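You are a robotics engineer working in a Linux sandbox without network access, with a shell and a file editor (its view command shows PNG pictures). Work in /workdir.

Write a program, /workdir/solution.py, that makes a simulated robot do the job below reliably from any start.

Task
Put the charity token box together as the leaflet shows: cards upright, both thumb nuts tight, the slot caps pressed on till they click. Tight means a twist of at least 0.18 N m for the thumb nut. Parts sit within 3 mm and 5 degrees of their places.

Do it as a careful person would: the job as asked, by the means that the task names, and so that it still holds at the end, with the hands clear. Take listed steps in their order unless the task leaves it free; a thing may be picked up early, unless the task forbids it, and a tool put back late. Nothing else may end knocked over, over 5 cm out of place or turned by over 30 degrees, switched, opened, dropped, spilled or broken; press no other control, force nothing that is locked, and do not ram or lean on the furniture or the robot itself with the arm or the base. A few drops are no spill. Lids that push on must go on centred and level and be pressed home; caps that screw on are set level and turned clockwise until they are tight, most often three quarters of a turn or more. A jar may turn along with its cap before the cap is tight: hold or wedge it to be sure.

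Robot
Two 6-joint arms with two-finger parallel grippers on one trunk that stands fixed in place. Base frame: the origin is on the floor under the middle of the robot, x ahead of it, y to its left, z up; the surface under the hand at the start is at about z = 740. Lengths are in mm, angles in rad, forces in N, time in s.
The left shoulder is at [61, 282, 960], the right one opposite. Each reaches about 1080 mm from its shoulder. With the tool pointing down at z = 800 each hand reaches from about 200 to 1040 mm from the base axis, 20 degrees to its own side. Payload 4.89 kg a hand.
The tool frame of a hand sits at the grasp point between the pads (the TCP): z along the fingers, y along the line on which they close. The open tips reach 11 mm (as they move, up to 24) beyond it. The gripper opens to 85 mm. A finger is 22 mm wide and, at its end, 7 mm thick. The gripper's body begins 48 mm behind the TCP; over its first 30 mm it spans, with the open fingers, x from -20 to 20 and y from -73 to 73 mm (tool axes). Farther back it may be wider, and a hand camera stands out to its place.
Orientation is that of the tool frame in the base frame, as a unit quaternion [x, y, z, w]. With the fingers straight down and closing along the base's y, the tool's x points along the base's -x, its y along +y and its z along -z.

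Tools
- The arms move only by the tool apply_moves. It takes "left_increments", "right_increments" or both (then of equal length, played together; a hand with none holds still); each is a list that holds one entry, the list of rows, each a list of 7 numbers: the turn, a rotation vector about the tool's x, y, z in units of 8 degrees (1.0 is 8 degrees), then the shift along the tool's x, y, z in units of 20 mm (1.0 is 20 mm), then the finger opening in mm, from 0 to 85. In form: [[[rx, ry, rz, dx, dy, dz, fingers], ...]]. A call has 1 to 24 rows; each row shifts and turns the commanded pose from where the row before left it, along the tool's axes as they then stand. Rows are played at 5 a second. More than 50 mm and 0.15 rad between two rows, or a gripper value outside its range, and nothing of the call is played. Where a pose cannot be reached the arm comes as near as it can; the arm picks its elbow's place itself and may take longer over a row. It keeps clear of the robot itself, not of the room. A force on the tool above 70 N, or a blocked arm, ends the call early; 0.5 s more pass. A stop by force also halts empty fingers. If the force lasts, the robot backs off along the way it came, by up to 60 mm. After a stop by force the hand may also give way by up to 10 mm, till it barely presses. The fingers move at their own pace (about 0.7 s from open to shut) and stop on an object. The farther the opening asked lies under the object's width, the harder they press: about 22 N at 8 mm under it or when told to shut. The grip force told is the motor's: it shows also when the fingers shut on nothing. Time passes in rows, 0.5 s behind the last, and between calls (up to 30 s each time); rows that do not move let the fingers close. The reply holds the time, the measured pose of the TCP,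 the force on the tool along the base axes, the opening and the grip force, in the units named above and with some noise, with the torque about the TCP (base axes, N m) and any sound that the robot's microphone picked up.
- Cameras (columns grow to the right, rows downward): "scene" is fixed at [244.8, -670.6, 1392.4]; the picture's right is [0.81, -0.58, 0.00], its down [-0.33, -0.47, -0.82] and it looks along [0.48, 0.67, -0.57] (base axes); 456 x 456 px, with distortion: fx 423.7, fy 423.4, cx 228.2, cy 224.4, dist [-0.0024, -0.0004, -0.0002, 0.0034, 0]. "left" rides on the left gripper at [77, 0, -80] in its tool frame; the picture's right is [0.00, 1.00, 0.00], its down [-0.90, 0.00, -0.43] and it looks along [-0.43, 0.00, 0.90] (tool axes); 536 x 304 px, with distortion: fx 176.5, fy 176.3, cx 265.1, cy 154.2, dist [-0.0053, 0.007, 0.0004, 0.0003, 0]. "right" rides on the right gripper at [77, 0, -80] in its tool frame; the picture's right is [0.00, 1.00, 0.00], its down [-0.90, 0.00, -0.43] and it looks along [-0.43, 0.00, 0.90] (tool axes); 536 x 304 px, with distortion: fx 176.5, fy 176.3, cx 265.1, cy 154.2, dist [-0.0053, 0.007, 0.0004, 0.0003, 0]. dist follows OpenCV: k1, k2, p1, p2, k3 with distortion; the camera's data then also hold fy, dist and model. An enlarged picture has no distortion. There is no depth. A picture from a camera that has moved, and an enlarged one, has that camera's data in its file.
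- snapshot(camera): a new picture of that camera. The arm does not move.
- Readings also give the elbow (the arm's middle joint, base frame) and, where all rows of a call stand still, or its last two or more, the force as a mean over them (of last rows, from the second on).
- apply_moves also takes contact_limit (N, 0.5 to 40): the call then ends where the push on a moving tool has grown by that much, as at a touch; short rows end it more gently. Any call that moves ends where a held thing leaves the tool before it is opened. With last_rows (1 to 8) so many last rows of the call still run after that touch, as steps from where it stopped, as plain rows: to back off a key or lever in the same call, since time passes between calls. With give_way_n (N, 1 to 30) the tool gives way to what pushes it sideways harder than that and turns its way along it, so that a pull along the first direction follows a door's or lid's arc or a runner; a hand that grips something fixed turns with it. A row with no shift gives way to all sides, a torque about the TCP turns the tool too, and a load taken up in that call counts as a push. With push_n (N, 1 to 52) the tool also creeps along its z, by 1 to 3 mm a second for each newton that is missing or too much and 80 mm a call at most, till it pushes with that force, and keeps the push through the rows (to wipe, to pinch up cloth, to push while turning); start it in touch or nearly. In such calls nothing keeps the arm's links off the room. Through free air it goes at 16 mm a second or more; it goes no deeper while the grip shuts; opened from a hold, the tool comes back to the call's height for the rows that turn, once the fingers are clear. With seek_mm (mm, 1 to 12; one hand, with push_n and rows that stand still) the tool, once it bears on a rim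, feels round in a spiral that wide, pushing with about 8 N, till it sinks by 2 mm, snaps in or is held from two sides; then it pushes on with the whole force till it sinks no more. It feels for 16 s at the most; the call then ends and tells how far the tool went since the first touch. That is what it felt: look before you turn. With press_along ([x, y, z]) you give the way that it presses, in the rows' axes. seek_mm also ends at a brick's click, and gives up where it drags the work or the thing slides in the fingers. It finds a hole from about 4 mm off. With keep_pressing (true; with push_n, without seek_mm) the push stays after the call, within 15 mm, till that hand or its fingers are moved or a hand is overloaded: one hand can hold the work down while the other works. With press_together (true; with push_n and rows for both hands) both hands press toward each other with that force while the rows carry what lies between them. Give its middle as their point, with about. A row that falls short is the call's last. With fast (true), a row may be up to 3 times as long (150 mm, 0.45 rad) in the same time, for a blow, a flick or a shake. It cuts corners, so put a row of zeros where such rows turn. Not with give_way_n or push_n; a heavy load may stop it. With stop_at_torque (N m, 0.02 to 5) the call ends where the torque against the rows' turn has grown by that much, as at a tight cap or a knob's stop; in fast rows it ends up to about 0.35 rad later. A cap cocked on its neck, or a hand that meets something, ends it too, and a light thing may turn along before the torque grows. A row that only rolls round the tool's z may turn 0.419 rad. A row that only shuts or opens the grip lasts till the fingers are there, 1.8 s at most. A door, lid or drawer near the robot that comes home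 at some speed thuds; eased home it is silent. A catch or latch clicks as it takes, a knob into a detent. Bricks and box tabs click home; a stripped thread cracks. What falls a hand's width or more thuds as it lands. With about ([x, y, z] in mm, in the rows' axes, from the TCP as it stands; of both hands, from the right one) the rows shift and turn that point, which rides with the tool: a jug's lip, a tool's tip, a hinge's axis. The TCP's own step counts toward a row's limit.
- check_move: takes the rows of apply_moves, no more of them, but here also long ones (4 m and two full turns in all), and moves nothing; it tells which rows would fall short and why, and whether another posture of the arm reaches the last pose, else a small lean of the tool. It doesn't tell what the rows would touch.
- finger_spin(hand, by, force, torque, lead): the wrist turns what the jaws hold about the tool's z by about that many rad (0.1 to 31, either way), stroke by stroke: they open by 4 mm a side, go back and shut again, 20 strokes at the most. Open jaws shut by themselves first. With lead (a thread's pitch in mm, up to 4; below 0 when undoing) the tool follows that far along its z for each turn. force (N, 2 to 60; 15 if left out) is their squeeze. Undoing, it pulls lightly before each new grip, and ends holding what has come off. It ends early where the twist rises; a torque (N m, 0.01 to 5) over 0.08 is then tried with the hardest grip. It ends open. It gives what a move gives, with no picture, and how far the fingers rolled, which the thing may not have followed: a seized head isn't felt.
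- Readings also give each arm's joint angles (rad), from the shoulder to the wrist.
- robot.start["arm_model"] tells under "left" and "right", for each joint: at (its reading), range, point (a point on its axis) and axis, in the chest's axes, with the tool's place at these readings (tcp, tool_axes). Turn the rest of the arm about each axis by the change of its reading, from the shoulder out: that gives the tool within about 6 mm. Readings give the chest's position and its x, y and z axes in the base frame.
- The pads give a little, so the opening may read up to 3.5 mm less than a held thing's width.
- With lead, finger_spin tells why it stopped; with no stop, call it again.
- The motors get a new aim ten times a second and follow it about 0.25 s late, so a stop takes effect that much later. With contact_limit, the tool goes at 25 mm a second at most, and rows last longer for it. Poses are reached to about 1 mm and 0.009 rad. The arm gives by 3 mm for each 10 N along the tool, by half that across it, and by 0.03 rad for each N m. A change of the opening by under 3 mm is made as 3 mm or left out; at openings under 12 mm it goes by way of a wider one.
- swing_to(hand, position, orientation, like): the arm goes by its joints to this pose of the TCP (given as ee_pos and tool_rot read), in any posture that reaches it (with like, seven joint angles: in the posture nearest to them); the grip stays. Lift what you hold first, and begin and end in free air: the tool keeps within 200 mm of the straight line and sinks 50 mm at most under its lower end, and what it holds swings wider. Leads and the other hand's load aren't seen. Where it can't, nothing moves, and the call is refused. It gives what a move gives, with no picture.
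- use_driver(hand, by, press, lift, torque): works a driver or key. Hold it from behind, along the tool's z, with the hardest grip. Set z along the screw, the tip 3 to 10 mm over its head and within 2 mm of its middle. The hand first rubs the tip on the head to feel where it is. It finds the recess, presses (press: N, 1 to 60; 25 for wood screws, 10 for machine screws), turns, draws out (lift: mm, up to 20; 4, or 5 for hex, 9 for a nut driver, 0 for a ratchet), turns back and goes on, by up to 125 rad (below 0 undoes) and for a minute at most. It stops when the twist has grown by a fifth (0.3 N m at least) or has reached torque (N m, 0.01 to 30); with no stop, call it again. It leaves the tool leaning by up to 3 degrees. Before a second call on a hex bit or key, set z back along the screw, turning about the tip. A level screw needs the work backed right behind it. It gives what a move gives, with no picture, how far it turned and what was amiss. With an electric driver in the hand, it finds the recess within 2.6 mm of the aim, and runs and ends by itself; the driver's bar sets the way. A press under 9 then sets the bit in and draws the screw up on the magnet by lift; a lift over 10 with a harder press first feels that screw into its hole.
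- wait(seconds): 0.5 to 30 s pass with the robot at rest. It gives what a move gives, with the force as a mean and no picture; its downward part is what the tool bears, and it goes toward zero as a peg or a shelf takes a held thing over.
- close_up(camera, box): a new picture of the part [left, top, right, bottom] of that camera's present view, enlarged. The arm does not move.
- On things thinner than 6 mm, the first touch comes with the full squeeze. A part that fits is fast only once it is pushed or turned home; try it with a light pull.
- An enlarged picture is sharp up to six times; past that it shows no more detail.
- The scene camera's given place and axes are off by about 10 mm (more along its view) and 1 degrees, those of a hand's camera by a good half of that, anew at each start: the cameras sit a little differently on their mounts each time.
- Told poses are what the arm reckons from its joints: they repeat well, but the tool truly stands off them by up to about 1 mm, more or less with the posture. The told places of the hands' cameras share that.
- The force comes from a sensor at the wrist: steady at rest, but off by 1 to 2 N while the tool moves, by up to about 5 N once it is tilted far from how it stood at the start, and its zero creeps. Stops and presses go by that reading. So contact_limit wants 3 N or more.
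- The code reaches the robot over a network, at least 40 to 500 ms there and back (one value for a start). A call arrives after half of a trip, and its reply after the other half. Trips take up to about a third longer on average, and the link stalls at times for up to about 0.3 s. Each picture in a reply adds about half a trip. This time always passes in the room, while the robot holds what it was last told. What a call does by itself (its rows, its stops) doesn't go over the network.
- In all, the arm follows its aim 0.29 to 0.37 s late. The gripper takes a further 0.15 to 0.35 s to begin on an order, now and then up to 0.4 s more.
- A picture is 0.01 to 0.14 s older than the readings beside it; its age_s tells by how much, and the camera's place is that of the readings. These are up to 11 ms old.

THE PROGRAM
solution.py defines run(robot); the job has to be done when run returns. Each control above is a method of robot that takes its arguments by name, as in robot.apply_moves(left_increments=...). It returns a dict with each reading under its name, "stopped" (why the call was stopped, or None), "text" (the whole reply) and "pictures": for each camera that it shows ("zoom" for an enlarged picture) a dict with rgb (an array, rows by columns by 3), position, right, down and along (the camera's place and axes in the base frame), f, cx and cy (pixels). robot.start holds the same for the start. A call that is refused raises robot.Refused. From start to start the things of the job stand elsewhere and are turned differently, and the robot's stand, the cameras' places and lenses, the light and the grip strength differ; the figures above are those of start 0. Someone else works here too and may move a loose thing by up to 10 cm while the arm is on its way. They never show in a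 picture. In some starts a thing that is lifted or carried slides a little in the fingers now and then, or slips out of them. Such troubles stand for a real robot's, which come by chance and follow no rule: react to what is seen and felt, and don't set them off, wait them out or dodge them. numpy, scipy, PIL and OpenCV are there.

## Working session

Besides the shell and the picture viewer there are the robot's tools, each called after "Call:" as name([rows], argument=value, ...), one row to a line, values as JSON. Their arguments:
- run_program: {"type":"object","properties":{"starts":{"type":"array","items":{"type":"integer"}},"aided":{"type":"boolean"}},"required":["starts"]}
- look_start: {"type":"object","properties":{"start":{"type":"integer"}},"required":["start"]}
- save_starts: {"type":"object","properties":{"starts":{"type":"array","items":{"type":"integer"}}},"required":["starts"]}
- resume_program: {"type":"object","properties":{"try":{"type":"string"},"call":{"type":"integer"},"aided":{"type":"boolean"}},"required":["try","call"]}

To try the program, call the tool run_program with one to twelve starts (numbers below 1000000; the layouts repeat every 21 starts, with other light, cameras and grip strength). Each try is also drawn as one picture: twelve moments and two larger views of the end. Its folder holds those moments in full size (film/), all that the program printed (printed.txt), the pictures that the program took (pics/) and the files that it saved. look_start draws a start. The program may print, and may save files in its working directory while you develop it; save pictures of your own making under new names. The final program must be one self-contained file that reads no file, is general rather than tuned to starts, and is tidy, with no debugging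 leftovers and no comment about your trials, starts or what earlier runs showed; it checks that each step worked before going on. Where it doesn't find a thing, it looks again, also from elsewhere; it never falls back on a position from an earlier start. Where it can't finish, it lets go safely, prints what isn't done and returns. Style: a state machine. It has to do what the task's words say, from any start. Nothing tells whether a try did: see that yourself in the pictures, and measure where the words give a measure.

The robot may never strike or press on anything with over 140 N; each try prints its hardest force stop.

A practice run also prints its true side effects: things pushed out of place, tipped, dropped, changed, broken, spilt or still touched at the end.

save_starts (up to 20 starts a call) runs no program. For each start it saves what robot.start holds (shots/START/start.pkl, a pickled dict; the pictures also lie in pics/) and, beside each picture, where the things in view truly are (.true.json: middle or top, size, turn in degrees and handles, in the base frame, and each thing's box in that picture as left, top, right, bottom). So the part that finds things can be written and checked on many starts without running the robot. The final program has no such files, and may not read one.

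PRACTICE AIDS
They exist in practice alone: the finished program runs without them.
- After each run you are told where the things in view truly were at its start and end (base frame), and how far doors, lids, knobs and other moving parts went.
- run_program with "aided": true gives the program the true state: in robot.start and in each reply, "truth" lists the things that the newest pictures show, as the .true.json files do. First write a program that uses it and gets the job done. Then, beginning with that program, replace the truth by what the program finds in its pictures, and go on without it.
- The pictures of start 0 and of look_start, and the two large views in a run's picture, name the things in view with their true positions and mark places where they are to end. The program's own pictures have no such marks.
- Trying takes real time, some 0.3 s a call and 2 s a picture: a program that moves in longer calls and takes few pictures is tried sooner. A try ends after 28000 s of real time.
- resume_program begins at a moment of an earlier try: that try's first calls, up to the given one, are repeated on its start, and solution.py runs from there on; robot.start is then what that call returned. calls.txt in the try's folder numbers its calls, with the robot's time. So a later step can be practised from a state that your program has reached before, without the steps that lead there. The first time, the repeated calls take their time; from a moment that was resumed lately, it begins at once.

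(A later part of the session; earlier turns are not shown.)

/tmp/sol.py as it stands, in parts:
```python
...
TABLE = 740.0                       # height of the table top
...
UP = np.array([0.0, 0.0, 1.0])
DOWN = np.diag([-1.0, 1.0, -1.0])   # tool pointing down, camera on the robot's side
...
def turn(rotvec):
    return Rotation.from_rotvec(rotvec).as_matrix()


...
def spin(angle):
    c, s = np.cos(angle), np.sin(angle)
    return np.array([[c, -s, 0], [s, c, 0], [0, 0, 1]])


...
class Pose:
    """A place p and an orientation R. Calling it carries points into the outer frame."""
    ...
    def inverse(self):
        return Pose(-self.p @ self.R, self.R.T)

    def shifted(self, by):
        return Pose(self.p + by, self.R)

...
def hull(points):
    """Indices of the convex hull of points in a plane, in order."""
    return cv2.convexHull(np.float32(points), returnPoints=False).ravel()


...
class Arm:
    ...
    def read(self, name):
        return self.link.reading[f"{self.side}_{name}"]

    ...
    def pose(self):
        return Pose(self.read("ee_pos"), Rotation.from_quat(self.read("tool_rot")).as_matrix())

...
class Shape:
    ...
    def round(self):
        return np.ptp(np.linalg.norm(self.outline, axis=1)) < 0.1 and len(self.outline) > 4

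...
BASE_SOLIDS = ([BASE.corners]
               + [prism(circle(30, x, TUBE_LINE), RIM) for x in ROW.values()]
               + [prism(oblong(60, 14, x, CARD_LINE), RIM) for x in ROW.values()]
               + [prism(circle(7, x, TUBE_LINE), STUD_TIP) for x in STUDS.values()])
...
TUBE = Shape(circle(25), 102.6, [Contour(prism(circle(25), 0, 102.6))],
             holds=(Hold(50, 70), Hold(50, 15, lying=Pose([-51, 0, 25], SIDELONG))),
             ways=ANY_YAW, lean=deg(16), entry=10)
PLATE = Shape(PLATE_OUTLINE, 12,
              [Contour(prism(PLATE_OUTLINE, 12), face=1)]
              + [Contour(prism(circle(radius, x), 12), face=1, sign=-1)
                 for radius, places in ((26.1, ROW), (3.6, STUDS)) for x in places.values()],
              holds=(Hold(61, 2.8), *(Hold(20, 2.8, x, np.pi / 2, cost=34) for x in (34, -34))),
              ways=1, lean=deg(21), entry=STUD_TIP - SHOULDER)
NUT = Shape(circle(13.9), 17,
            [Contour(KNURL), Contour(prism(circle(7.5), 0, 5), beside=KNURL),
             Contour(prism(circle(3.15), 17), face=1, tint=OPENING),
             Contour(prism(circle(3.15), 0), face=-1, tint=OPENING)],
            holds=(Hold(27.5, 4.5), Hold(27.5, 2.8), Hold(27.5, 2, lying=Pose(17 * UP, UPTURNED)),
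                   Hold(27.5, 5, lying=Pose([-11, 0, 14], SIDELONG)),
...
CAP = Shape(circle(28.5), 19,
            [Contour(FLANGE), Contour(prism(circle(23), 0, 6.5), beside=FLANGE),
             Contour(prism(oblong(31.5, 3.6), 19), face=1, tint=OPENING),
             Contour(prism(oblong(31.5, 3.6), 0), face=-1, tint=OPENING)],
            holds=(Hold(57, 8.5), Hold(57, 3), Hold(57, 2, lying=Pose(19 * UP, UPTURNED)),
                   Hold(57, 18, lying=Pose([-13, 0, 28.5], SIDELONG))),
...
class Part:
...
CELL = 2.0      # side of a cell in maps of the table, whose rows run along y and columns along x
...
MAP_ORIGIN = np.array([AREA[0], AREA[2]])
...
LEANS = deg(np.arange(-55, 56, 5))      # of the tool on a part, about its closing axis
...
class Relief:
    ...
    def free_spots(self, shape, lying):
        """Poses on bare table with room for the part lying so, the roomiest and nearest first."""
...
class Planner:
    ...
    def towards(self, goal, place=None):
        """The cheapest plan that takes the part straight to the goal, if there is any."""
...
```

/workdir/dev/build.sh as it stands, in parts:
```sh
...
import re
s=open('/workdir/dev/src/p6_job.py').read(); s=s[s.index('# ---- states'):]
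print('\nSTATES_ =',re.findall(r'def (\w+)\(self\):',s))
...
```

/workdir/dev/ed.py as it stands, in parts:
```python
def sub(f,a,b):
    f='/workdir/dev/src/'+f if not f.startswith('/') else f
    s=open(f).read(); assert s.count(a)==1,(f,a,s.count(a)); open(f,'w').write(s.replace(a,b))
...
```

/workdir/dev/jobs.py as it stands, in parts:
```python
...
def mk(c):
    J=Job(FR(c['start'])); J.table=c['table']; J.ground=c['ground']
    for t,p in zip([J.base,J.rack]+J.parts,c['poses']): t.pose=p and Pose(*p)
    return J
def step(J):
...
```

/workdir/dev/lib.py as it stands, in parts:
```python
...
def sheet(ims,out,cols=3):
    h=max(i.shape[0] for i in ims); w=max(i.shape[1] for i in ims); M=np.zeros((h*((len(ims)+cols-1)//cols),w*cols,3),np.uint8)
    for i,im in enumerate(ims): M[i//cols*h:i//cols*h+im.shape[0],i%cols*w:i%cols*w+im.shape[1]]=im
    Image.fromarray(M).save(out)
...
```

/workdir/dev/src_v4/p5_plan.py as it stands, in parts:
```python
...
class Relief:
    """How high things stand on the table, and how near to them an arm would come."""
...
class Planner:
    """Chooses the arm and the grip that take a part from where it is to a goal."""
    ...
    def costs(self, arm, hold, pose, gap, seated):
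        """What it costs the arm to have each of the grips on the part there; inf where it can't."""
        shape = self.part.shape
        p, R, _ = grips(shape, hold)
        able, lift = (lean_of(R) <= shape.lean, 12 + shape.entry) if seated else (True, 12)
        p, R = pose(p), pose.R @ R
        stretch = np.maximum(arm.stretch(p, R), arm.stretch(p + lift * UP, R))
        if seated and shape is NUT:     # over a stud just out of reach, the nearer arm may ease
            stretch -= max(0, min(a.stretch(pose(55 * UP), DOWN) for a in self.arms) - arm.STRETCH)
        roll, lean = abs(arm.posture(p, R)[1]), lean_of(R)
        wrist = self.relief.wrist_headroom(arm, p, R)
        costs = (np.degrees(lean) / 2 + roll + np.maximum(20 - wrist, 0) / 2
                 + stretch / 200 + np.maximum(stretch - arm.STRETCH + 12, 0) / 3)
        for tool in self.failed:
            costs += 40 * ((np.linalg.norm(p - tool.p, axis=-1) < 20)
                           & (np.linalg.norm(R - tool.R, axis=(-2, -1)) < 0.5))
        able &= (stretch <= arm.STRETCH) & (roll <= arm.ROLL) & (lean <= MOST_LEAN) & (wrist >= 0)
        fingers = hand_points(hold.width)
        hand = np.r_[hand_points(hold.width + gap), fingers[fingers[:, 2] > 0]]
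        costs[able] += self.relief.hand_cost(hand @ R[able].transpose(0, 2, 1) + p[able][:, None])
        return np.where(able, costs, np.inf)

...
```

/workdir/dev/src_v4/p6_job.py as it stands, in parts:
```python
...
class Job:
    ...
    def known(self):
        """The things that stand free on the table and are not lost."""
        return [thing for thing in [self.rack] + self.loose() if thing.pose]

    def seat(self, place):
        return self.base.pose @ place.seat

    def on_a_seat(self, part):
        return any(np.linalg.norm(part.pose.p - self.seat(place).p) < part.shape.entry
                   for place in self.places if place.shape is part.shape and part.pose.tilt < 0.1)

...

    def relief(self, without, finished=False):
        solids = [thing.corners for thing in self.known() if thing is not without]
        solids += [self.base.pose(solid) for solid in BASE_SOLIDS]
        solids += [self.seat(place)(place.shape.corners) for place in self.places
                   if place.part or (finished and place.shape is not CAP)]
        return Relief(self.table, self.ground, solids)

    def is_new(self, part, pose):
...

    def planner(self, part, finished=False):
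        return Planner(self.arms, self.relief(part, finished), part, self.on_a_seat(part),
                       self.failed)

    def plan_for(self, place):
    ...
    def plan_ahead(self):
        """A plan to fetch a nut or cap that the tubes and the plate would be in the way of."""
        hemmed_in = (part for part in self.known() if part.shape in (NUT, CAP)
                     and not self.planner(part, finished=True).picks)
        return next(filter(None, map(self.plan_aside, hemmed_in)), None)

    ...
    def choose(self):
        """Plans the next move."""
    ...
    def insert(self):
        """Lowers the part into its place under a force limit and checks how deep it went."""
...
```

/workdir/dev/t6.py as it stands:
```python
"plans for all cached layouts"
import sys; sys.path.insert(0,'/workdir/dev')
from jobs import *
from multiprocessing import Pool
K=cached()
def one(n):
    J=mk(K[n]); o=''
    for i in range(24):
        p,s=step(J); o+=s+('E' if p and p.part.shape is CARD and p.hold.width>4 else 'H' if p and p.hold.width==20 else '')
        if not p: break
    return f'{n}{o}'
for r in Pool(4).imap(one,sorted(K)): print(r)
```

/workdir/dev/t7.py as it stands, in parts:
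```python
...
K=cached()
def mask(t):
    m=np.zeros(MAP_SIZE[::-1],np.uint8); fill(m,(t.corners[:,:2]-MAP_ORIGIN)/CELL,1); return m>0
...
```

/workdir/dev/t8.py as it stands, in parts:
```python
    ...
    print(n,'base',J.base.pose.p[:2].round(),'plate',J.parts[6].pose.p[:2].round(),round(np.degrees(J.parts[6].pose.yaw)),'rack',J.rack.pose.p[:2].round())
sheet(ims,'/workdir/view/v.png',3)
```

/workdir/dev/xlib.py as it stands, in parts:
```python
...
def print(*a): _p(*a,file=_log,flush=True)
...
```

```bash
cd /workdir; python3 - <<'E'
import glob,re,numpy as np
for f in sorted(glob.glob('/workdir/runs/0*/log.txt')):
    if '018_' in f: continue
    L=open(f).read().split('\n'); prev=None; cur=None; pend=None
    for l in L:
        m=re.match(r'== (.*?) from \[(.*?)\]',l)
        if m: cur=m.groups()
        m=re.match(r'  \[(\w+)\] #\d+ t=([\d.]+)',l)
        if m:
            if m.group(1)=='scan' and prev in('pick','locate'): pend=(cur,prev,m.group(2))
            prev=m.group(1)
        m=re.match(r'    FALLEN (\w+ \w+) .* sup=([\d.]+) mid=\[(.*?)\] tilt (\d+)',l)
        if m and pend and float(m.group(2))>=.5:
            a=np.array(pend[0][1].split(),float); b=np.array(m.group(3).split(),float)
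            print(f.split('/')[-2],pend[1],pend[2],m.group(1),a.round(),(b-a)[:2].round(),'tilt',m.group(4)); pend=None
E
grep -n -B12 -A3 "MOVED RACK" runs/020_start16/log.txt | cut -c1-220;  grep -n -B3 -A3 "MOVED" runs/023_start78/log.txt | cut -c1-220
```

```text
019_start13 pick 854.1 CAP blue [658. -56. 740.] [-18. -80.] tilt 0
019_start4 pick 730.6 CAP blue [ 816. -325.  740.] [-5. 69.] tilt 0
020_start1 pick 785.0 CAP blue [ 919. -262.  740.] [-41. -72.] tilt 0
020_start16 pick 813.4 CAP blue [ 750. -325.  740.] [  2. -86.] tilt 0
021_start19 pick 372.1 PLATE white [1008.  156.  740.] [ 27. -63.] tilt 0
021_start6 pick 343.2 NUT black [ 642. -274.  740.] [28. 95.] tilt 0
021_start8 pick 447.2 PLATE white [866. 303. 740.] [68. 53.] tilt 0
022_start0 pick 653.6 NUT black [ 842. -332.  740.] [31. 43.] tilt 0
022_start36 pick 903.8 CAP red [760.  15. 740.] [-12.  59.] tilt 0
022_start5 pick 1009.9 CARD blue [791. 273. 836.] [17.  2.] tilt 88
023_start13 pick 385.7 NUT black [ 635. -145.  740.] [  8. -81.] tilt 0
023_start5 pick 561.2 NUT black [961. 302. 740.] [42. 40.] tilt 0
023_start78 pick 460.4 PLATE white [760. 220. 740.] [39. 81.] tilt 0
344-    SHORT right by 6 of [800.28  78.75 920.5 ]
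345-    #338 apply_moves t=901.3 ['contact_limit'] p=[800.2, 78.4, 904.9] F=[0.0, -0.2, 1.5] T=[0.01, 0.02, 0.02] op=0.0 stopped in row 8 (right hand): TOUCH
346-    #339 apply_moves t=903.3 ['push_n', 'press_along'] p=[800.0, 78.3, 904.7] F=[-3.1, -2.1, 46.5] T=[-0.15, 0.39, 0.01] op=0.0 
347-    SHORT right by 21 of [800.28  78.75 925.5 ]
348-    SHORT right by 8 of [800.28  78.75 920.5 ]
349-    #343 apply_moves t=909.6 ['contact_limit'] p=[799.4, 79.2, 904.9] F=[-0.2, -0.2, 1.6] T=[-0.01, 0.04, 0.02] op=0.0 stopped in row 8 (right hand): TOUCH
350-    #344 apply_moves t=911.5 ['push_n', 'press_along'] p=[799.4, 79.2, 904.7] F=[-3.1, -2.0, 46.5] T=[-0.17, 0.43, 0.03] op=0.0 
351-    SHORT right by 21 of [800.28  78.75 925.5 ]
352-  [reverse_plate] #345 t=912.8
353-== RELAY CAP blue to [660. -20.] tilt 0 from [800.28  78.75 862.5 ] left lean 0/0 w 57 cost 7 cpu 0.5
354-  [locate] #345 t=912.8
355-    SHORT right by 6 of [ 530. -490. 1060.]
356:    MOVED RACK black [ 827.92 -223.87  740.  ] -> [1128.49   74.94  740.  ] tilt 0
357-    fit SOCKETS green #349 sup=0.75 at=[784.09  10.82 740.  ] d=[-1.03  0.76  0.  ] r=[-0.   -0.    0.38] TRUE-est=[ 0.9  0.2 -0.5] yaw0.2 tilt0
358-== RELAY CAP blue to [660. -20.] tilt 0 from [799.69  79.43 862.5 ] left lean 0/0 w 57 cost 7 cpu 0.6
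359-  [locate] #349 t=921.4
120-== tube behind the red card from [ 739.09 -100.35  740.  ] right lean 0/0 w 50 cost 8 cpu 1.3
121-  [locate] #130 t=230.2
122-    SHORT left by 3 of [ 530.  490. 1060.]
123:    MOVED CAP red [759.65  15.   740.  ] -> [764.25  -0.69 740.  ] tilt 0 TRUE-est=[ 0.7  0.7 -0.5] yaw0.0 tilt0
124-    fit BASE green #134 sup=0.79 at=[884.09 -27.06 740.  ] d=[-0.83  1.07  0.  ] r=[-0.   -0.   -0.06] TRUE-est=[ 0.9 -0.9 -0.5] yaw0.0 tilt0
125-== tube behind the red card from [739.43 -99.48 740.  ] right lean 0/0 w 50 cost 8 cpu 1.3
126-  [locate] #134 t=239.1
--
144-    fit TUBE clear #152 sup=0.63 at=[897.94 -97.62 757.9 ] d=[0.1  0.98 0.1 ] r=[ 0.14  0.25 -0.18] TRUE-est=[ 0.2 -0.2 -0.2] yaw-0.0 tilt0
145-== tube behind the yellow card from [870.11 398.86 740.  ] left lean 15/15 w 50 cost 25 cpu 1.1
146-  [locate] #152 t=264.8
147:    MOVED PLATE white [885.36 205.06 740.08] -> [883.61 190.23 740.  ] tilt 0 TRUE-est=[ 0.4  0.8 -0. ] yaw-0.5 tilt0
148-    fit BASE green #156 sup=0.84 at=[885.17 -28.85 740.  ] d=[ 0.25 -0.73  0.  ] r=[ 0.   -0.    0.09]
149-== tube behind the yellow card from [870.01 398.46 740.  ] left lean 15/15 w 50 cost 25 cpu 1.0
150-  [locate] #156 t=273.7
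```

```bash
cd /workdir; sed -n 1,150p runs/023_start78/log.txt | grep -v "fit BASE\|SHORT" | cut -c1-200 | head -120
```

```text
  [survey] #0 t=0.0
  [calibrate] #18 t=28.0
  [take_stock] #47 t=80.2
== blue card from [ 917.11 -287.21  745.  ] right lean 0/0 w 4 cost 13 cpu 0.0
  [locate] #47 t=80.2
  [pick] #50 t=93.0
    fit CARD blue #52 sup=0.74 at=[ 918.3  -287.53  745.  ] d=[ 0.8   0.07 -0.  ] r=[-0.   -0.   -0.45] TRUE-est=[-0.3  0.5 -0. ] yaw-0.3 tilt0
    #54 apply_moves t=99.7 ['contact_limit'] p=[918.4, -287.0, 792.9] F=[-0.9, -0.1, -0.1] T=[0.01, -0.14, 0.02] op=21.6 
  [carry] #55 t=101.1
    route 24 rows, heights [17, 56, 80, 70, 52, 52, 52, 52] cpu 0.3
  [align] #56 t=107.0
    fit SOCKETS green #58 sup=0.77 at=[885.07 -28.48 740.  ] d=[ 0.52 -0.17  0.  ] r=[ 0.    0.   -0.12] TRUE-est=[-0.1  0.5 -0.5] yaw0.0 tilt0
    fit CARD blue #57 sup=1.00 at=[848.62  44.29 784.9 ] d=[ 0.6   0.06 -0.2 ] r=[-0.04  0.37 -0.31] TRUE-est=[ 0.5 -0.1 -0.9] yaw-0.3 tilt0
    fit CARD blue #57 sup=1.00 at=[848.83  44.03 784.67] d=[ 0.34  0.29 -4.97] r=[-0.11  0.35 -0.29] TRUE-est=[ 0.3  0.2 -0.7] yaw-0.2 tilt0
    fit CARD blue #57 sup=0.42 at=[848.61  44.32 774.71] d=[ 0.63  0.05 -0.01] r=[-0.02  0.38 -0.42] TRUE-est=[ 0.5 -0.1  9.3] yaw-0.4 tilt0
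    fit CARD blue #57 sup=0.39 at=[848.65  44.8  769.72] d=[ 1.11  0.05 -0.02] r=[-0.02  0.93 -0.3 ] TRUE-est=[ 0.5 -0.3 14.3] yaw-0.2 tilt0
    fit CARD blue #57 sup=0.37 at=[848.64  44.67 764.72] d=[ 0.98  0.05 -0.02] r=[-0.02  0.71 -0.32] TRUE-est=[ 0.5 -0.3 19.3] yaw-0.3 tilt0
    fit CARD blue #58 sup=0.95 at=[848.89  43.56 784.74] d=[-0.1   0.4  -0.03] r=[-0.06 -0.02  0.09] TRUE-est=[ 0.2  0.5 -0.7] yaw0.1 tilt0
  [insert] #58 t=107.0
    #61 apply_moves t=112.7 ['contact_limit'] p=[847.0, 43.0, 805.8] F=[-0.1, -0.7, 1.0] T=[0.08, -0.01, 0.02] op=3.9 stopped in row 9 (right hand): TOUCH
  [check] #63 t=115.8
    fit CARD blue #65 sup=0.78 at=[845.75  43.46 757.84] d=[-0.19 -0.78  0.04] r=[-1.93 -0.16 -0.12] TRUE-est=[0.4 0.5 0.2] yaw0.0 tilt0
    fit CARD blue #65 sup=0.74 at=[849.27  41.85 758.24] d=[ 1.11  2.89 -0.06] r=[-6.38  0.26  1.27] TRUE-est=[-0.7  2.1 -0.2] yaw-1.4 tilt0
    fit CARD blue #65 sup=0.53 at=[845.65  42.62 756.78] d=[ 0.66 -0.63 -1.15] r=[ 6.31  0.1  -0.3 ] TRUE-est=[-0.3  1.6  1.3] yaw0.2 tilt0
  [inspect] #65 t=117.6
    fit SOCKETS green #71 sup=0.90 at=[884.98 -27.92 740.  ] d=[0.43 0.39 0.  ] r=[-0.   -0.   -0.09] TRUE-est=[ 0.  -0.1 -0.5] yaw-0.0 tilt0
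    fit SOCKETS green #71 sup=0.90 at=[884.98 -27.92 740.  ] d=[-0.  0.  0.] r=[-0. -0. -0.] TRUE-est=[ 0.  -0.1 -0.5] yaw-0.0 tilt0
    fit SOCKETS green #71 sup=0.90 at=[884.98 -27.92 740.  ] d=[-1.02 -1.92  0.  ] r=[-0.   -0.    1.01] TRUE-est=[ 0.  -0.1 -0.5] yaw-0.0 tilt0
    fit SOCKETS green #71 sup=0.90 at=[884.98 -27.92 740.  ] d=[-0. -0.  0.] r=[-0. -0.  0.] TRUE-est=[ 0.  -0.1 -0.5] yaw-0.0 tilt0
    fit SOCKETS green #71 sup=0.50 at=[890.04  30.73 740.  ] d=[0.04 6.73 0.  ] r=[-0.   -0.    1.04] TRUE-est=[ -5.  -58.7  -0.5] yaw-0.0 tilt0
    fit SOCKETS green #71 sup=0.50 at=[890.04  30.75 740.  ] d=[0.   0.02 0.  ] r=[-0. -0.  0.] TRUE-est=[ -5.  -58.8  -0.5] yaw-0.0 tilt0
    fit CARD blue #71 sup=0.88 at=[846.63  44.47 758.03] d=[-0.78 -0.51  0.23] r=[-0.32  0.32  0.12] TRUE-est=[ 0.2 -0.3 -0. ] yaw-0.1 tilt0
    fit CARD blue #71 sup=0.38 at=[847.24  43.43 757.67] d=[ 0.2   0.17 -0.16] r=[ 1.32  0.17 -0.08] TRUE-est=[4.7 0.2 0.8] yaw0.0 tilt0
    fit CARD blue #71 sup=0.40 at=[846.82  46.65 757.21] d=[-2.97 -0.4  -0.67] r=[-0.01  0.69  0.14] TRUE-est=[-4.1 -2.   1.2] yaw-0.0 tilt0
== yellow card from [ 919.95 -329.18  745.  ] right lean 0/0 w 4 cost 9 cpu 0.0
  [locate] #71 t=128.2
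  [pick] #74 t=132.8
    fit CARD yellow #76 sup=0.80 at=[ 919.96 -329.34  745.  ] d=[ 0.09 -0.09 -0.  ] r=[0.   0.   0.21] TRUE-est=[0.  0.3 0. ] yaw-0.4 tilt0
    #78 apply_moves t=139.7 ['contact_limit'] p=[919.9, -330.3, 793.0] F=[-0.8, -0.8, 0.6] T=[0.11, -0.13, 0.02] op=21.6 
  [carry] #79 t=141.3
    route 22 rows, heights [17, 40, 43, 44, 69, 69, 52, 44] cpu 0.2
  [align] #80 t=146.7
    fit SOCKETS green #82 sup=0.79 at=[885.1  -27.74 740.  ] d=[0.12 0.18 0.  ] r=[-0.   -0.    0.04] TRUE-est=[-0.1 -0.3 -0.5] yaw-0.0 tilt0
    fit CARD yellow #81 sup=1.00 at=[842.43 -22.73 785.64] d=[-0.66 -0.14 -1.35] r=[ 0.04  0.09 -0.23] TRUE-est=[ 0.7 -0.3 -1.6] yaw-0.0 tilt1
    fit CARD yellow #81 sup=1.00 at=[842.6  -22.93 785.43] d=[-0.44 -0.38 -6.13] r=[ 0.12  0.03 -0.24] TRUE-est=[ 0.6 -0.  -1.4] yaw-0.0 tilt1
    fit CARD yellow #81 sup=0.42 at=[842.37 -22.75 774.29] d=[-0.64 -0.06  0.  ] r=[-0.    0.21 -0.13] TRUE-est=[ 0.8 -0.3  9.7] yaw0.1 tilt1
    fit CARD yellow #81 sup=0.38 at=[842.37 -22.72 769.29] d=[-0.67 -0.07  0.  ] r=[-0.    0.18 -0.12] TRUE-est=[ 0.8 -0.3 14.7] yaw0.1 tilt1
    fit CARD yellow #81 sup=0.36 at=[842.39 -22.55 764.29] d=[-0.84 -0.07 -0.  ] r=[ 0.    0.   -0.13] TRUE-est=[ 0.8 -0.4 19.7] yaw0.1 tilt1
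    fit CARD yellow #82 sup=0.92 at=[842.73 -23.34 784.32] d=[-0.08 -0.48 -0.01] r=[-0.06 -0.01 -0.91] TRUE-est=[ 0.4  0.4 -0.3] yaw-0.7 tilt1
  [insert] #82 t=146.7
    #85 apply_moves t=152.4 ['contact_limit'] p=[841.4, -24.8, 806.1] F=[-0.8, 0.2, 1.0] T=[0.0, -0.13, 0.02] op=3.9 stopped in row 9 (right hand): TOUCH
  [check] #87 t=155.7
    fit CARD yellow #89 sup=0.98 at=[841.57 -22.26 756.91] d=[-1.87  0.26 -0.89] r=[-0.36  1.18 -0.45] TRUE-est=[ 0.3 -1.2  1.1] yaw0.4 tilt0
    fit CARD yellow #89 sup=0.39 at=[842.91 -22.72 758.13] d=[-1.52  1.67  0.04] r=[-1.2  -0.31 -0.25] TRUE-est=[ 2.9 -1.7  0.2] yaw0.3 tilt0
    fit CARD yellow #89 sup=0.88 at=[840.04 -22.13 756.87] d=[-1.86 -1.1  -1.14] r=[6.97 1.05 0.61] TRUE-est=[ 0.7 -1.3  1.2] yaw-0.5 tilt0
== red card from [ 915.33 -244.2   745.  ] right lean 50/50 w 50 cost 101 cpu 0.0
  [locate] #89 t=157.7
  [pick] #92 t=160.7
    fit CARD red #94 sup=0.78 at=[ 915.19 -244.63  745.02] d=[-0.47  1.68  0.02] r=[-0.    0.    0.25] TRUE-est=[-0.2 -1.4 -0. ] yaw-0.4 tilt0
    #96 apply_moves t=168.1 ['contact_limit'] p=[916.1, -266.4, 784.0] F=[0.1, -0.1, -1.6] T=[0.23, 0.03, 0.06] op=58.0 
  [carry] #97 t=169.5
    route 22 rows, heights [18, 44, 44, 44, 44, 44, 68, 44] cpu 0.1
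  [align] #98 t=174.9
    fit SOCKETS green #100 sup=0.18 at=[885.   -28.35 740.  ] d=[ 0.02 -0.42  0.  ] r=[-0.    0.    0.03] TRUE-est=[ 0.   0.3 -0.5] yaw-0.0 tilt0
    fit CARD red #99 sup=1.00 at=[833.64 -91.2  785.73] d=[ 0.73 -0.09 -1.61] r=[-0.02  0.12 -0.07] TRUE-est=[ 0.2  0.2 -0.7] yaw-0.0 tilt0
    fit CARD red #99 sup=0.57 at=[837.24 -91.45 783.22] d=[-3.51 -0.04 -0.46] r=[-0.02 -3.8   0.07] TRUE-est=[-1.7  0.4  1.8] yaw0.0 tilt0
    fit CARD red #99 sup=0.61 at=[832.62 -91.   772.65] d=[ 3.75  0.05 -0.41] r=[-0.02  2.61  0.02] TRUE-est=[ 0.2  0.1 12.4] yaw0.1 tilt0
    fit CARD red #99 sup=0.53 at=[834.99 -91.28 770.87] d=[-0.25 -0.05 -0.67] r=[ 0.02 -0.32  0.  ] TRUE-est=[-0.9  0.3 14.1] yaw0.0 tilt0
    fit CARD red #99 sup=0.33 at=[833.08 -91.18 765.37] d=[ 1.36 -0.12 -1.8 ] r=[-0.02  1.23 -0.13] TRUE-est=[ 0.3  0.2 19.6] yaw-0.1 tilt0
    fit CARD red #100 sup=1.00 at=[835.03 -90.78 785.56] d=[-0.02  0.45 -0.48] r=[-0.09  0.01 -0.01] TRUE-est=[-1.1 -0.2 -0.6] yaw-0.0 tilt0
  [insert] #100 t=174.9
    #103 apply_moves t=180.4 ['contact_limit'] p=[814.5, -90.3, 797.8] F=[-0.3, 0.6, 1.4] T=[0.06, 0.07, -0.02] op=50.1 stopped in row 8 (right hand): TOUCH
  [check] #105 t=183.4
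    fit CARD red #107 sup=0.60 at=[835.3 -91.6 757.9] d=[-0.24  0.05  0.1 ] r=[ 1.03  0.3  -3.23] TRUE-est=[ 0.2 -0.3  0.1] yaw3.2 tilt1
    fit CARD red #107 sup=0.58 at=[838.81 -91.48 758.81] d=[-0.67  3.66  0.38] r=[-1.91  1.46 -0.91] TRUE-est=[-0.2 -0.2 -0.5] yaw0.7 tilt1
    fit CARD red #107 sup=0.65 at=[832.1  -91.5  757.97] d=[-0.07 -3.13 -0.38] r=[3.09 0.11 0.44] TRUE-est=[-0.1 -0.2  0.2] yaw-0.4 tilt1
  [inspect] #107 t=184.8
    fit SOCKETS green #113 sup=0.89 at=[884.92 -28.13 740.  ] d=[-0.06 -0.2  -0.  ] r=[0.   0.   0.03] TRUE-est=[ 0.1  0.1 -0.5] yaw-0.0 tilt0
    fit SOCKETS green #113 sup=0.88 at=[884.92 -28.13 740.  ] d=[-0.  0. -0.] r=[ 0.  0. -0.] TRUE-est=[ 0.1  0.1 -0.5] yaw-0.0 tilt0
    fit SOCKETS green #113 sup=0.89 at=[884.92 -28.13 740.  ] d=[ 0.92 -0.13 -0.  ] r=[0.   0.   1.04] TRUE-est=[ 0.1  0.1 -0.5] yaw-0.0 tilt0
    fit SOCKETS green #113 sup=0.88 at=[884.92 -28.13 740.  ] d=[-0.  0. -0.] r=[ 0.  0. -0.] TRUE-est=[ 0.1  0.1 -0.5] yaw-0.0 tilt0
    fit SOCKETS green #113 sup=0.51 at=[889.96  30.98 740.  ] d=[-0.04  4.98 -0.  ] r=[-0.    0.    1.07] TRUE-est=[ -5.  -59.   -0.5] yaw-0.1 tilt0
    fit SOCKETS green #113 sup=0.51 at=[889.95  30.88 740.  ] d=[-0.01 -0.1  -0.  ] r=[-0.  0. -0.] TRUE-est=[ -5.  -58.9  -0.5] yaw-0.1 tilt0
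    fit CARD red #113 sup=0.98 at=[834.22 -91.42 757.94] d=[-0.56 -1.04  0.14] r=[0.17 0.52 0.22] TRUE-est=[ 0.9 -0.4  0.1] yaw-0.3 tilt1
    fit CARD red #113 sup=0.41 at=[834.23 -91.55 758.61] d=[-0.43 -0.86  0.97] r=[-0.42  0.03  0.4 ] TRUE-est=[ 4.9 -0.8 -0.3] yaw-0.4 tilt1
    fit CARD red #113 sup=0.43 at=[832.77 -92.5  758.45] d=[ 0.64 -2.47  0.22] r=[-0.56  0.36 -0.12] TRUE-est=[-2.3  1.1 -0. ] yaw0.1 tilt1
    fit CARD yellow #113 sup=0.98 at=[840.86 -24.51 758.02] d=[ 0.21 -0.21  0.22] r=[-0.64 -0.26 -0.33] TRUE-est=[ 0.9  0.4 -0. ] yaw0.3 tilt0
    fit CARD yellow #113 sup=0.42 at=[841.17 -24.6  757.36] d=[ 0.27  0.03 -0.45] r=[ 0.06 -0.05 -0.17] TRUE-est=[5.2 0.2 1. ] yaw0.1 tilt0
    fit CARD yellow #113 sup=0.76 at=[840.64 -24.82 758.09] d=[ 0.54 -0.44  0.21] r=[ 5.71 -0.76 -0.39] TRUE-est=[-0.5  0.6 -0. ] yaw0.2 tilt0
    fit CARD blue #113 sup=0.92 at=[846.41  43.42 758.3 ] d=[ 0.05 -0.55  0.5 ] r=[-0.5   0.06  0.01] TRUE-est=[ 0.4  0.6 -0.3] yaw-0.0 tilt0
    fit CARD blue #113 sup=0.45 at=[846.87  44.84 757.76] d=[-1.4  -0.23 -0.  ] r=[0.67 0.48 0.28] TRUE-est=[ 4.8 -1.   0.7] yaw-0.4 tilt0
    fit CARD blue #113 sup=0.39 at=[846.44  44.21 757.86] d=[-0.74 -0.59 -0.04] r=[-0.11  0.06  0.18] TRUE-est=[-3.8  0.2  0.5] yaw-0.2 tilt0
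== RELAY TUBE clear to [ 740. -100.] tilt 0 from [834.72 309.54 740.01] left lean 0/0 w 50 cost 7 cpu 1.9
  [locate] #113 t=197.4
  [pick] #117 t=207.6
    fit TUBE clear #119 sup=0.92 at=[835.48 309.76 740.02] d=[0.16 0.15 0.01] r=[ 0.  0. -0.] TRUE-est=[-0.5  0.2 -0.3] yaw0.0 tilt0
    #121 apply_moves t=214.1 ['contact_limit'] p=[835.4, 309.7, 830.2] F=[-0.4, 0.1, 0.7] T=[-0.01, -0.09, 0.0] op=68.3 
  [carry] #122 t=215.7
    route 25 rows, heights [12, 37, 37, 37, 37, 43, 43, 43, 18] cpu 0.3
  [set_down] #124 t=222.6
    fit TUBE clear #125 sup=0.49 at=[740.62 -98.72 767.8 ] d=[ 1.03  1.16 -1.88] r=[-0.49  1.06  0.02] TRUE-est=[ -0.    0.2 -27.1] yaw0.0 tilt1
    fit TUBE clear #125 sup=0.46 at=[739.96 -98.35 760.4 ] d=[1.79 1.14 0.52] r=[-0.46  1.48  0.01] TRUE-est=[  0.3   0.  -19.7] yaw0.0 tilt1
    fit TUBE clear #125 sup=0.59 at=[738.96 -97.87 752.45] d=[2.89 1.06 3.47] r=[-0.36  2.21 -0.02] TRUE-est=[  0.7  -0.2 -11.7] yaw0.0 tilt1
    fit TUBE clear #125 sup=0.66 at=[739.18 -97.9  751.02] d=[ 2.69  1.14 -0.1 ] r=[-0.4  2.2  0. ] TRUE-est=[  0.5  -0.1 -10.3] yaw0.0 tilt1
    fit TUBE clear #125 sup=0.92 at=[741.33 -98.5  741.29] d=[0.53 1.71 4.63] r=[-0.77 -0.2  -0.04] TRUE-est=[ 0.4 -0.3 -0.6] yaw0.0 tilt1
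    #128 apply_moves t=227.4 ['contact_limit'] p=[740.3, -100.6, 855.9] F=[0.0, -0.3, 0.5] T=[0.04, -0.02, -0.01] op=49.3 stopped in row 7 (left hand): TOUCH
== tube behind the red card from [ 739.09 -100.35  740.  ] right lean 0/0 w 50 cost 8 cpu 1.3
  [locate] #130 t=230.2
    MOVED CAP red [759.65  15.   740.  ] -> [764.25  -0.69 740.  ] tilt 0 TRUE-est=[ 0.7  0.7 -0.5] yaw0.0 tilt0
== tube behind the red card from [739.43 -99.48 740.  ] right lean 0/0 w 50 cost 8 cpu 1.3
  [locate] #134 t=239.1
  [pick] #137 t=242.4
    fit TUBE clear #139 sup=0.98 at=[739.65 -99.68 740.  ] d=[ 0.25 -0.17  0.  ] r=[-0. -0. -0.] TRUE-est=[-0.6 -0.3 -0.3] yaw0.0 tilt0
    #141 apply_moves t=249.0 ['contact_limit'] p=[739.7, -99.9, 831.5] F=[-0.6, -0.3, -0.1] T=[0.04, -0.09, 0.02] op=68.3 
  [carry] #142 t=250.6
    route 12 rows, heights [12, 62, 92, 92] cpu 0.1
  [align] #143 t=253.9
    fit SOCKETS green #145 sup=0.84 at=[885.33 -28.34 740.  ] d=[ 0.41 -0.22  0.  ] r=[ 0.   -0.   -0.04] TRUE-est=[-0.3  0.3 -0.5] yaw0.0 tilt0
    fit TUBE clear #145 sup=0.53 at=[896.76 -96.38 785.38] d=[-0.24 -0.16  0.92] r=[ 0.03 -0.17 -0.01] TRUE-est=[-0.4 -0.8  0.3] yaw0.0 tilt0
    fit TUBE clear #145 sup=0.46 at=[896.87 -96.37 784.34] d=[-0.34 -0.22 -3.03] r=[0.09 0.86 0.  ] TRUE-est=[-1.2 -1.5  1.4] yaw0.0 tilt0
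```

```bash
cd /workdir/dev; python3 - <<'E'
from ed import *
sub('p5_plan.py','''        stretch = np.maximum(arm.stretch(p, R), arm.stretch(p + lift * UP, R))
        if seated and shape is NUT:     # over a stud just out of reach, the nearer arm may ease
            stretch -= max(0, min(a.stretch(pose(55 * UP), DOWN) for a in self.arms) - arm.STRETCH)
''','''        stretches = {a: np.maximum(a.stretch(p, R), a.stretch(p + lift * UP, R)) for a in self.arms}
        stretch, least = stretches[arm], np.where(able, list(stretches.values()), np.inf).min()
        if seated and arm.STRETCH < least < arm.STRETCH + 45:
            stretch -= least + 1 - arm.STRETCH      # the nearer arm may ease to a seat so far off
''')
sub('p6_job.py','''    def relief(self, without, finished=False):
        solids = [thing.corners for thing in self.known() if thing is not without]
        solids += [self.base.pose(solid) for solid in BASE_SOLIDS]
        solids += [self.seat(place)(place.shape.corners) for place in self.places
                   if place.part or (finished and place.shape is not CAP)]
        return Relief(self.table, self.ground, solids)
''','''    def relief(self, part, later=False):
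        """All that is in the part's way now, or later when its turn has come."""
        shapes = [place.shape for place in self.places]
        earlier = shapes[:shapes.index(part.shape)] if later else []
        solids = [thing.corners for thing in self.known()
                  if thing is not part and thing.shape not in earlier]
        solids += [self.base.pose(solid) for solid in BASE_SOLIDS]
        solids += [self.seat(place)(place.shape.corners) for place in self.places
                   if place.part or place.shape in earlier]
        return Relief(self.table, self.ground, solids)
''')
sub('p6_job.py','''    def planner(self, part, finished=False):
        return Planner(self.arms, self.relief(part, finished), part, self.on_a_seat(part),
                       self.failed)
''','''    def planner(self, part, later=False):
        return Planner(self.arms, self.relief(part, later), part, self.on_a_seat(part), self.failed)
''')
sub('p6_job.py','''        """A plan to fetch a nut or cap that the tubes and the plate would be in the way of."""
        hemmed_in = (part for part in self.known() if part.shape in (NUT, CAP)
                     and not self.planner(part, finished=True).picks)
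''','''        """A plan to fetch a part that could not be reached once the tubes are in."""
        hemmed_in = (part for part in self.known() if part.shape in (PLATE, NUT, CAP)
                     and not self.planner(part, later=True).picks)
''')
E
./build.sh; cat > t11.py <<'E'
"the part about to be picked is moved by 5-10 cm"
import sys; sys.path.insert(0,'/workdir/dev')
from t7 import *
def one(a):
    seed,kind=a; r=np.random.default_rng(seed); J=mk(K[seed%20]); sh=dict(T=TUBE,P=PLATE,N=NUT,C=CAP)[kind]
    skip=r.integers(sum(p.shape is sh for p in J.places)); o=''; moved=None
    for i in range(30):
        if moved is None:
            st=J.choose()
            if st.__name__=='locate' and J.plan.part.shape is sh:
                skip-=1
                if skip<0:
                    t=J.plan.part; rel=J.relief(t); room=CELL*ndimage.distance_transform_edt(J.table&(rel.heights<=TABLE)); p0=t.pose
                    for k in range(300):
                        t.pose=p0.shifted(spin(r.uniform(0,6.28))@[r.uniform(50,100),0,0])
                        if room[mask(t)].min()>=GAP and 620<t.pose.p[0]<1060: break
                    else: t.pose=p0
                    moved=f"{kind} {p0.p[:2].round()}->{t.pose.p[:2].round()} rel {J.base.pose.inverse()(t.pose.p)[:2].round()} gap {room[mask(t)].min():.0f}"
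        p,s=step(J)
        if moved: o+=s
        if not p: break
        if moved and p.place and all(pl.part for pl in J.places if pl.shape is sh): o+='finish'; break
    return seed,moved,o
GAP=15
if __name__=='__main__':
  for kind in sys.argv[2]:
    ok=0
    for n,m,o in Pool(2).imap(one,[(s,kind) for s in eval(sys.argv[1])]):
        if o.endswith('finish'): ok+=1
        else: print(n,m,o[-100:],flush=True)
    print(kind,'ok',ok)
E
python3 t6.py; python3 t7.py "[4,7,24,35,51,68,106]"; time python3 t11.py "range(60)" P
```

```text
1795
STATES_ = ['survey', 'calibrate', 'take_stock', 'choose', 'locate', 'inspect', 'scan', 'search', 'pick', 'carry', 'set_down', 'align', 'insert', 'tighten', 'unscrew', 'check', 'straighten', 'press', 'reverse_plate', 'finish']
0 carR0(15) carR5(14) carR0(9) tubL0(7) tubL0(8) tubL0(8) plaL0(35) nutL0(19) nutR0(19) capL0(12) capR5(19) capR0(8) => finish
1 carR0(10) carR0(8) carR5(18) tubL0(8) tubL10(20) RELAY:clear0L25(32) tubL0(8) RELAY:white0L0(50)H plaR15(51) nutL0(20) nutR0(19) capR15(31) capR5(14) capR0(8) => finish
2 carR0(13) carR0(9) carR5(20) tubL0(7) tubL0(8) tubL0(8) RELAY:white0L0(45)H plaL15(46) nutL0(20) RELAY:black0R20(35) nutR0(19) capR15(32) capL0(20) capR0(12) => finish
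3 carR0(14) carR0(9) carR0(9) tubL10(17) tubL0(12) tubL0(9) RELAY:white0L0(44)H plaR0(25) nutL0(20) nutR0(18) RELAY:blue0R30(43) capL0(8) capR0(8) capR0(8) => finish
4 carR0(13) carR0(8) carR0(9) tubR0(8) tubL0(7) tubL0(8) plaL5(63) nutL0(19) nutR0(19) capR0(9) capR0(8) capR0(8) => finish
5 carL10(23) carL15(25) carL0(13) tubL0(7) tubL0(8) tubL0(9) plaL0(24) nutL0(19) nutL0(21) capL15(32) RELAY:yellow0R25(33) capL0(8) RELAY:red0L30(46) capL0(9) => finish
6 carR0(14) carR0(8) carR0(13) tubL0(7) tubL0(7) tubL0(8) plaL5(60) nutL0(20) RELAY:black0R5(20) nutR0(19) capL5(15) capR0(7) capR0(9) => finish
7 carR0(14) carR0(8) carR10(23) RELAY:red0R30(47) tubR0(8) tubL10(18) RELAY:clear0L20(30) tubL0(11) plaL20(81) nutL0(20) RELAY:black0R30(47) nutR0(19) capR5(14) capR0(9) capR0(8) => finish
8 carR20(29) carR0(12) carR0(9) tubL0(9) tubL0(9) RELAY:clear0L25(32) tubL0(8) plaL20(91) RELAY:black0R25(38) nutL0(19) => scan
9 carR0(14) carR0(9) carR20(33) tubL15(25) tubL10(20) RELAY:clear0L30(42) tubL5(13) RELAY:white0L0(50)H plaR10(42) nutL0(22) nutR0(20) capR15(30) capR5(16) capR15(56) => finish
10 carL0(16) carR0(9) carL20(33) tubL0(7) tubL0(7) tubL0(9) plaL0(23) nutL0(19) RELAY:black0R25(33) nutL0(19) capL5(18) capL0(7) capR5(23) => finish
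11 carR0(10) carR0(9) carR15(28) tubL0(9) tubL0(7) tubL0(8) RELAY:white0L0(46)H plaL0(24) nutL0(19) RELAY:black0R25(40) nutR0(19) capR10(23) capR0(11) capR0(9) => finish
12 carR0(9) carR0(8) carR10(18) tubL0(7) tubL0(8) tubL5(14) plaR15(48) nutL0(19) nutR0(34) capR0(10) capR0(8) capR0(7) => finish
13 carR0(10) carR0(9) carR0(9) tubL0(7) tubL0(7) tubL0(7) plaL0(48) nutL0(19) RELAY:black0R10(19) nutR0(19) capL0(8) capR0(9) capR0(9) => finish
14 carR0(10) carR0(8) carR0(12) RELAY:black0L0(10) tubL0(7) tubL0(8) tubL5(17) plaL0(48) nutL0(19) nutR0(19) capR10(22) capR0(11) capR0(7) => finish
15 carR0(18) carR0(9) carR0(21) RELAY:clear0L0(7,3s) tubR0(8) tubL15(25) RELAY:clear0L20(31) tubL10(19) RELAY:white0R50(97) plaR15(88) nutL0(26) nutR0(19) capR15(34) capR10(32) capR0(13) => finish
16 carR0(9) carR0(8) carL40(55) tubL0(7) tubL0(7) tubL0(7) plaL15(48) nutL0(19) nutR0(18) capR0(10) capR0(7) capR10(25) => finish
17 carR0(13) carR0(8) carR0(8) tubR0(8) tubL0(9) RELAY:clear0L35(44) tubL0(8) RELAY:white0L0(44)H plaL15(47) RELAY:black0R0(6) nutL0(19) RELAY:black0R50(80) nutR0(19) capL0(9) capR0(12) capR15(43) => finish
18 carR0(9) carR0(8) carR15(23) tubL10(17) tubL15(27) RELAY:clear0R25(35) tubL0(8) plaL5(31) nutL0(19) RELAY:black0R15(23) nutR0(19) capR5(15) capR0(9) capR0(9) => finish
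19 carR0(13) carR0(9) carR5(14) tubL0(7) tubL0(8) tubL0(8) RELAY:white0L15(73)H plaL15(48) nutL0(19) nutR0(18) capR15(29) capR5(16) capR0(7) => finish
7  carR0(9) carR0(9) carR0(9) tubR0(8) tubL5(17) => scan ...
35  carR0(14) carR0(9) carR0(13) tubL15(26) RELAY:clear0L45(53) ... tubL0(8) => scan
68  carR10(21) carR0(13) => scan ...
ok 4
15 P [885. 205.]->[979. 216.] rel [-251.   73.] gap 59  => scan
35 P [885. 205.]->[926. 234.] rel [-264.   19.] gap 75  => scan
55 P [885. 205.]->[897. 266.] rel [-293.  -12.] gap 42  => scan
P ok 57
real	3m43.685s
user	7m17.304s
sys	0m2.993s
```

```bash
cd /workdir/dev; cat > t12.py <<'E'
import sys; sys.path.insert(0,'/workdir/dev')
from t7 import *
def pic(J,n,extra=()):
    im=cv2.cvtColor(np.uint8(np.where(J.table,230,150)-(J.relief(J.base).heights-TABLE)**.5*12),cv2.COLOR_GRAY2RGB)
    for c in extra: cv2.polylines(im,[np.int32((c[hull(c[:,:2]),:2]-MAP_ORIGIN)/CELL)],True,(255,0,0),1)
    im=np.ascontiguousarray(im.transpose(1,0,2)[::-1,::-1][:,60:700]); im=cv2.resize(im,None,fx=.9,fy=.9,interpolation=cv2.INTER_AREA)
    cv2.putText(im,str(n),(5,20),0,.7,(255,0,0),2); return im
def picks(pl): return [(a.side[0],h.width,h.offset,[(round(np.degrees(LEANS[i])),int(k)) for i,k in np.argwhere(np.isfinite(c))][:12]) for (a,h),c in pl.picks.items()]
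if __name__=='__main__':
  ims=[]
  J=mk(K[8])
  for i in range(30):
    if not J.places[6].part: print([ (p.pose.p[:2].round(),picks(J.planner(p,True))[:1]) for p in J.parts[7:9]][1:] if i==6 else '',end='')
    poses=[p.pose for p in J.parts]; p,s=step(J)
    if not p: break
  for p,q in zip(J.parts,poses): p.pose=q
  for p in J.known():
    if p.shape is NUT: print(p.pose.p,picks(J.planner(p)))
  ims.append(pic(J,8))
  J=mk(K[15])
  while not J.places[5].part: step(J)
  t=J.parts[6]; t.pose=Pose([926,234,740],t.pose.R); pl=J.planner(t); print(picks(pl))
  sp=pl.relief.free_spots(PLATE,Pose()); print(len(sp))
  for s in sp[:100]:
    a=pl.towards(s); b=[bool(Planner(J.arms,pl.relief,Part(PLATE,'white',s@Pose(R=spin(k*np.pi)))).towards(J.seat(J.places[6]),J.places[6])) for k in (0,1)]
    if a or any(b): print(s.p[:2],round(np.degrees(s.yaw)),a and (a.arm.side,round(np.degrees(a.turn.yaw))),b)
  ims.append(pic(J,15,[s(PLATE.corners) for s in sp[:100]]))
  sheet(ims,'/workdir/view/v.png',2)
E
python3 t12.py
```

```text
[(array([990., -60.]), [('r', 27.5, 0.0, [(-55, 15), (-55, 16), (-55, 17), (-50, 15), (-50, 16), (-50, 17), (-45, 15), (-45, 16), (-45, 17), (-40, 15), (-40, 16), (-40, 17)])])][1033.58  106.5   740.  ] []
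[('l', 61, 0.0, [(-5, 0), (0, 0), (5, 0), (10, 0), (15, 0), (20, 0), (25, 0), (30, 0), (35, 0), (40, 0), (45, 0)]), ('l', 20, 34, [(-55, 0), (-50, 0), (-45, 0), (-40, 0), (-35, 0), (-30, 0), (-25, 0), (-20, 0), (-20, 1), (-15, 0), (-15, 1), (-10, 0)]), ('l', 20, -34, [(-55, 0), (-50, 0), (-45, 0), (-40, 0), (-35, 0), (-30, 0), (-25, 0), (-20, 0), (-15, 0), (-10, 0), (-5, 0), (0, 0)])]
32
[820. 340.] 90 ('left', 0) [False, False]
[840. 300.] 60 ('left', 0) [False, False]
[820. 400.] 90 ('left', 0) [False, False]
[780. 260.] 90 ('left', 180) [False, False]
[820. 240.] 60 ('left', 0) [False, False]
[860. 360.] 60 ('left', 0) [False, False]
[880. 320.] 120 ('left', 180) [False, False]
[880. 340.] 90 ('left', 0) [False, False]
[880. 380.] 120 ('left', 180) [False, False]
[860. 420.] 60 ('left', 0) [False, False]
[880. 240.] 30 ('left', 0) [False, False]
[880. 400.] 90 ('left', 0) [False, False]
[880. 440.] 120 ('left', 180) [False, False]
[880. 300.] 30 ('left', 0) [False, False]
[880. 240.] 150 ('left', 180) [False, False]
[880. 200.] 0 ('left', 0) [False, False]
[880. 360.] 30 ('left', 0) [False, False]
[880. 300.] 150 ('left', 180) [False, False]
[840. 280.] 120 ('left', 180) [False, False]
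[880. 260.] 0 ('left', 0) [False, False]
[ 820. -380.] 150 None [True, True]
[ 840. -400.] 120 None [True, True]
[780. 440.] 90 ('left', 0) [False, False]
[880. 360.] 150 ('left', 180) [False, False]
[ 880. -440.] 120 None [True, True]
[880. 420.] 30 ('left', 0) [False, False]
[880. 320.] 0 ('left', 0) [False, False]
[820. 460.] 60 ('left', 0) [False, False]
[ 880. -400.] 150 None [True, True]
[840. 460.] 90 ('left', 0) [False, False]
[880. 420.] 150 ('left', 180) [False, False]
[880. 480.] 30 ('left', 0) [False, False]
```

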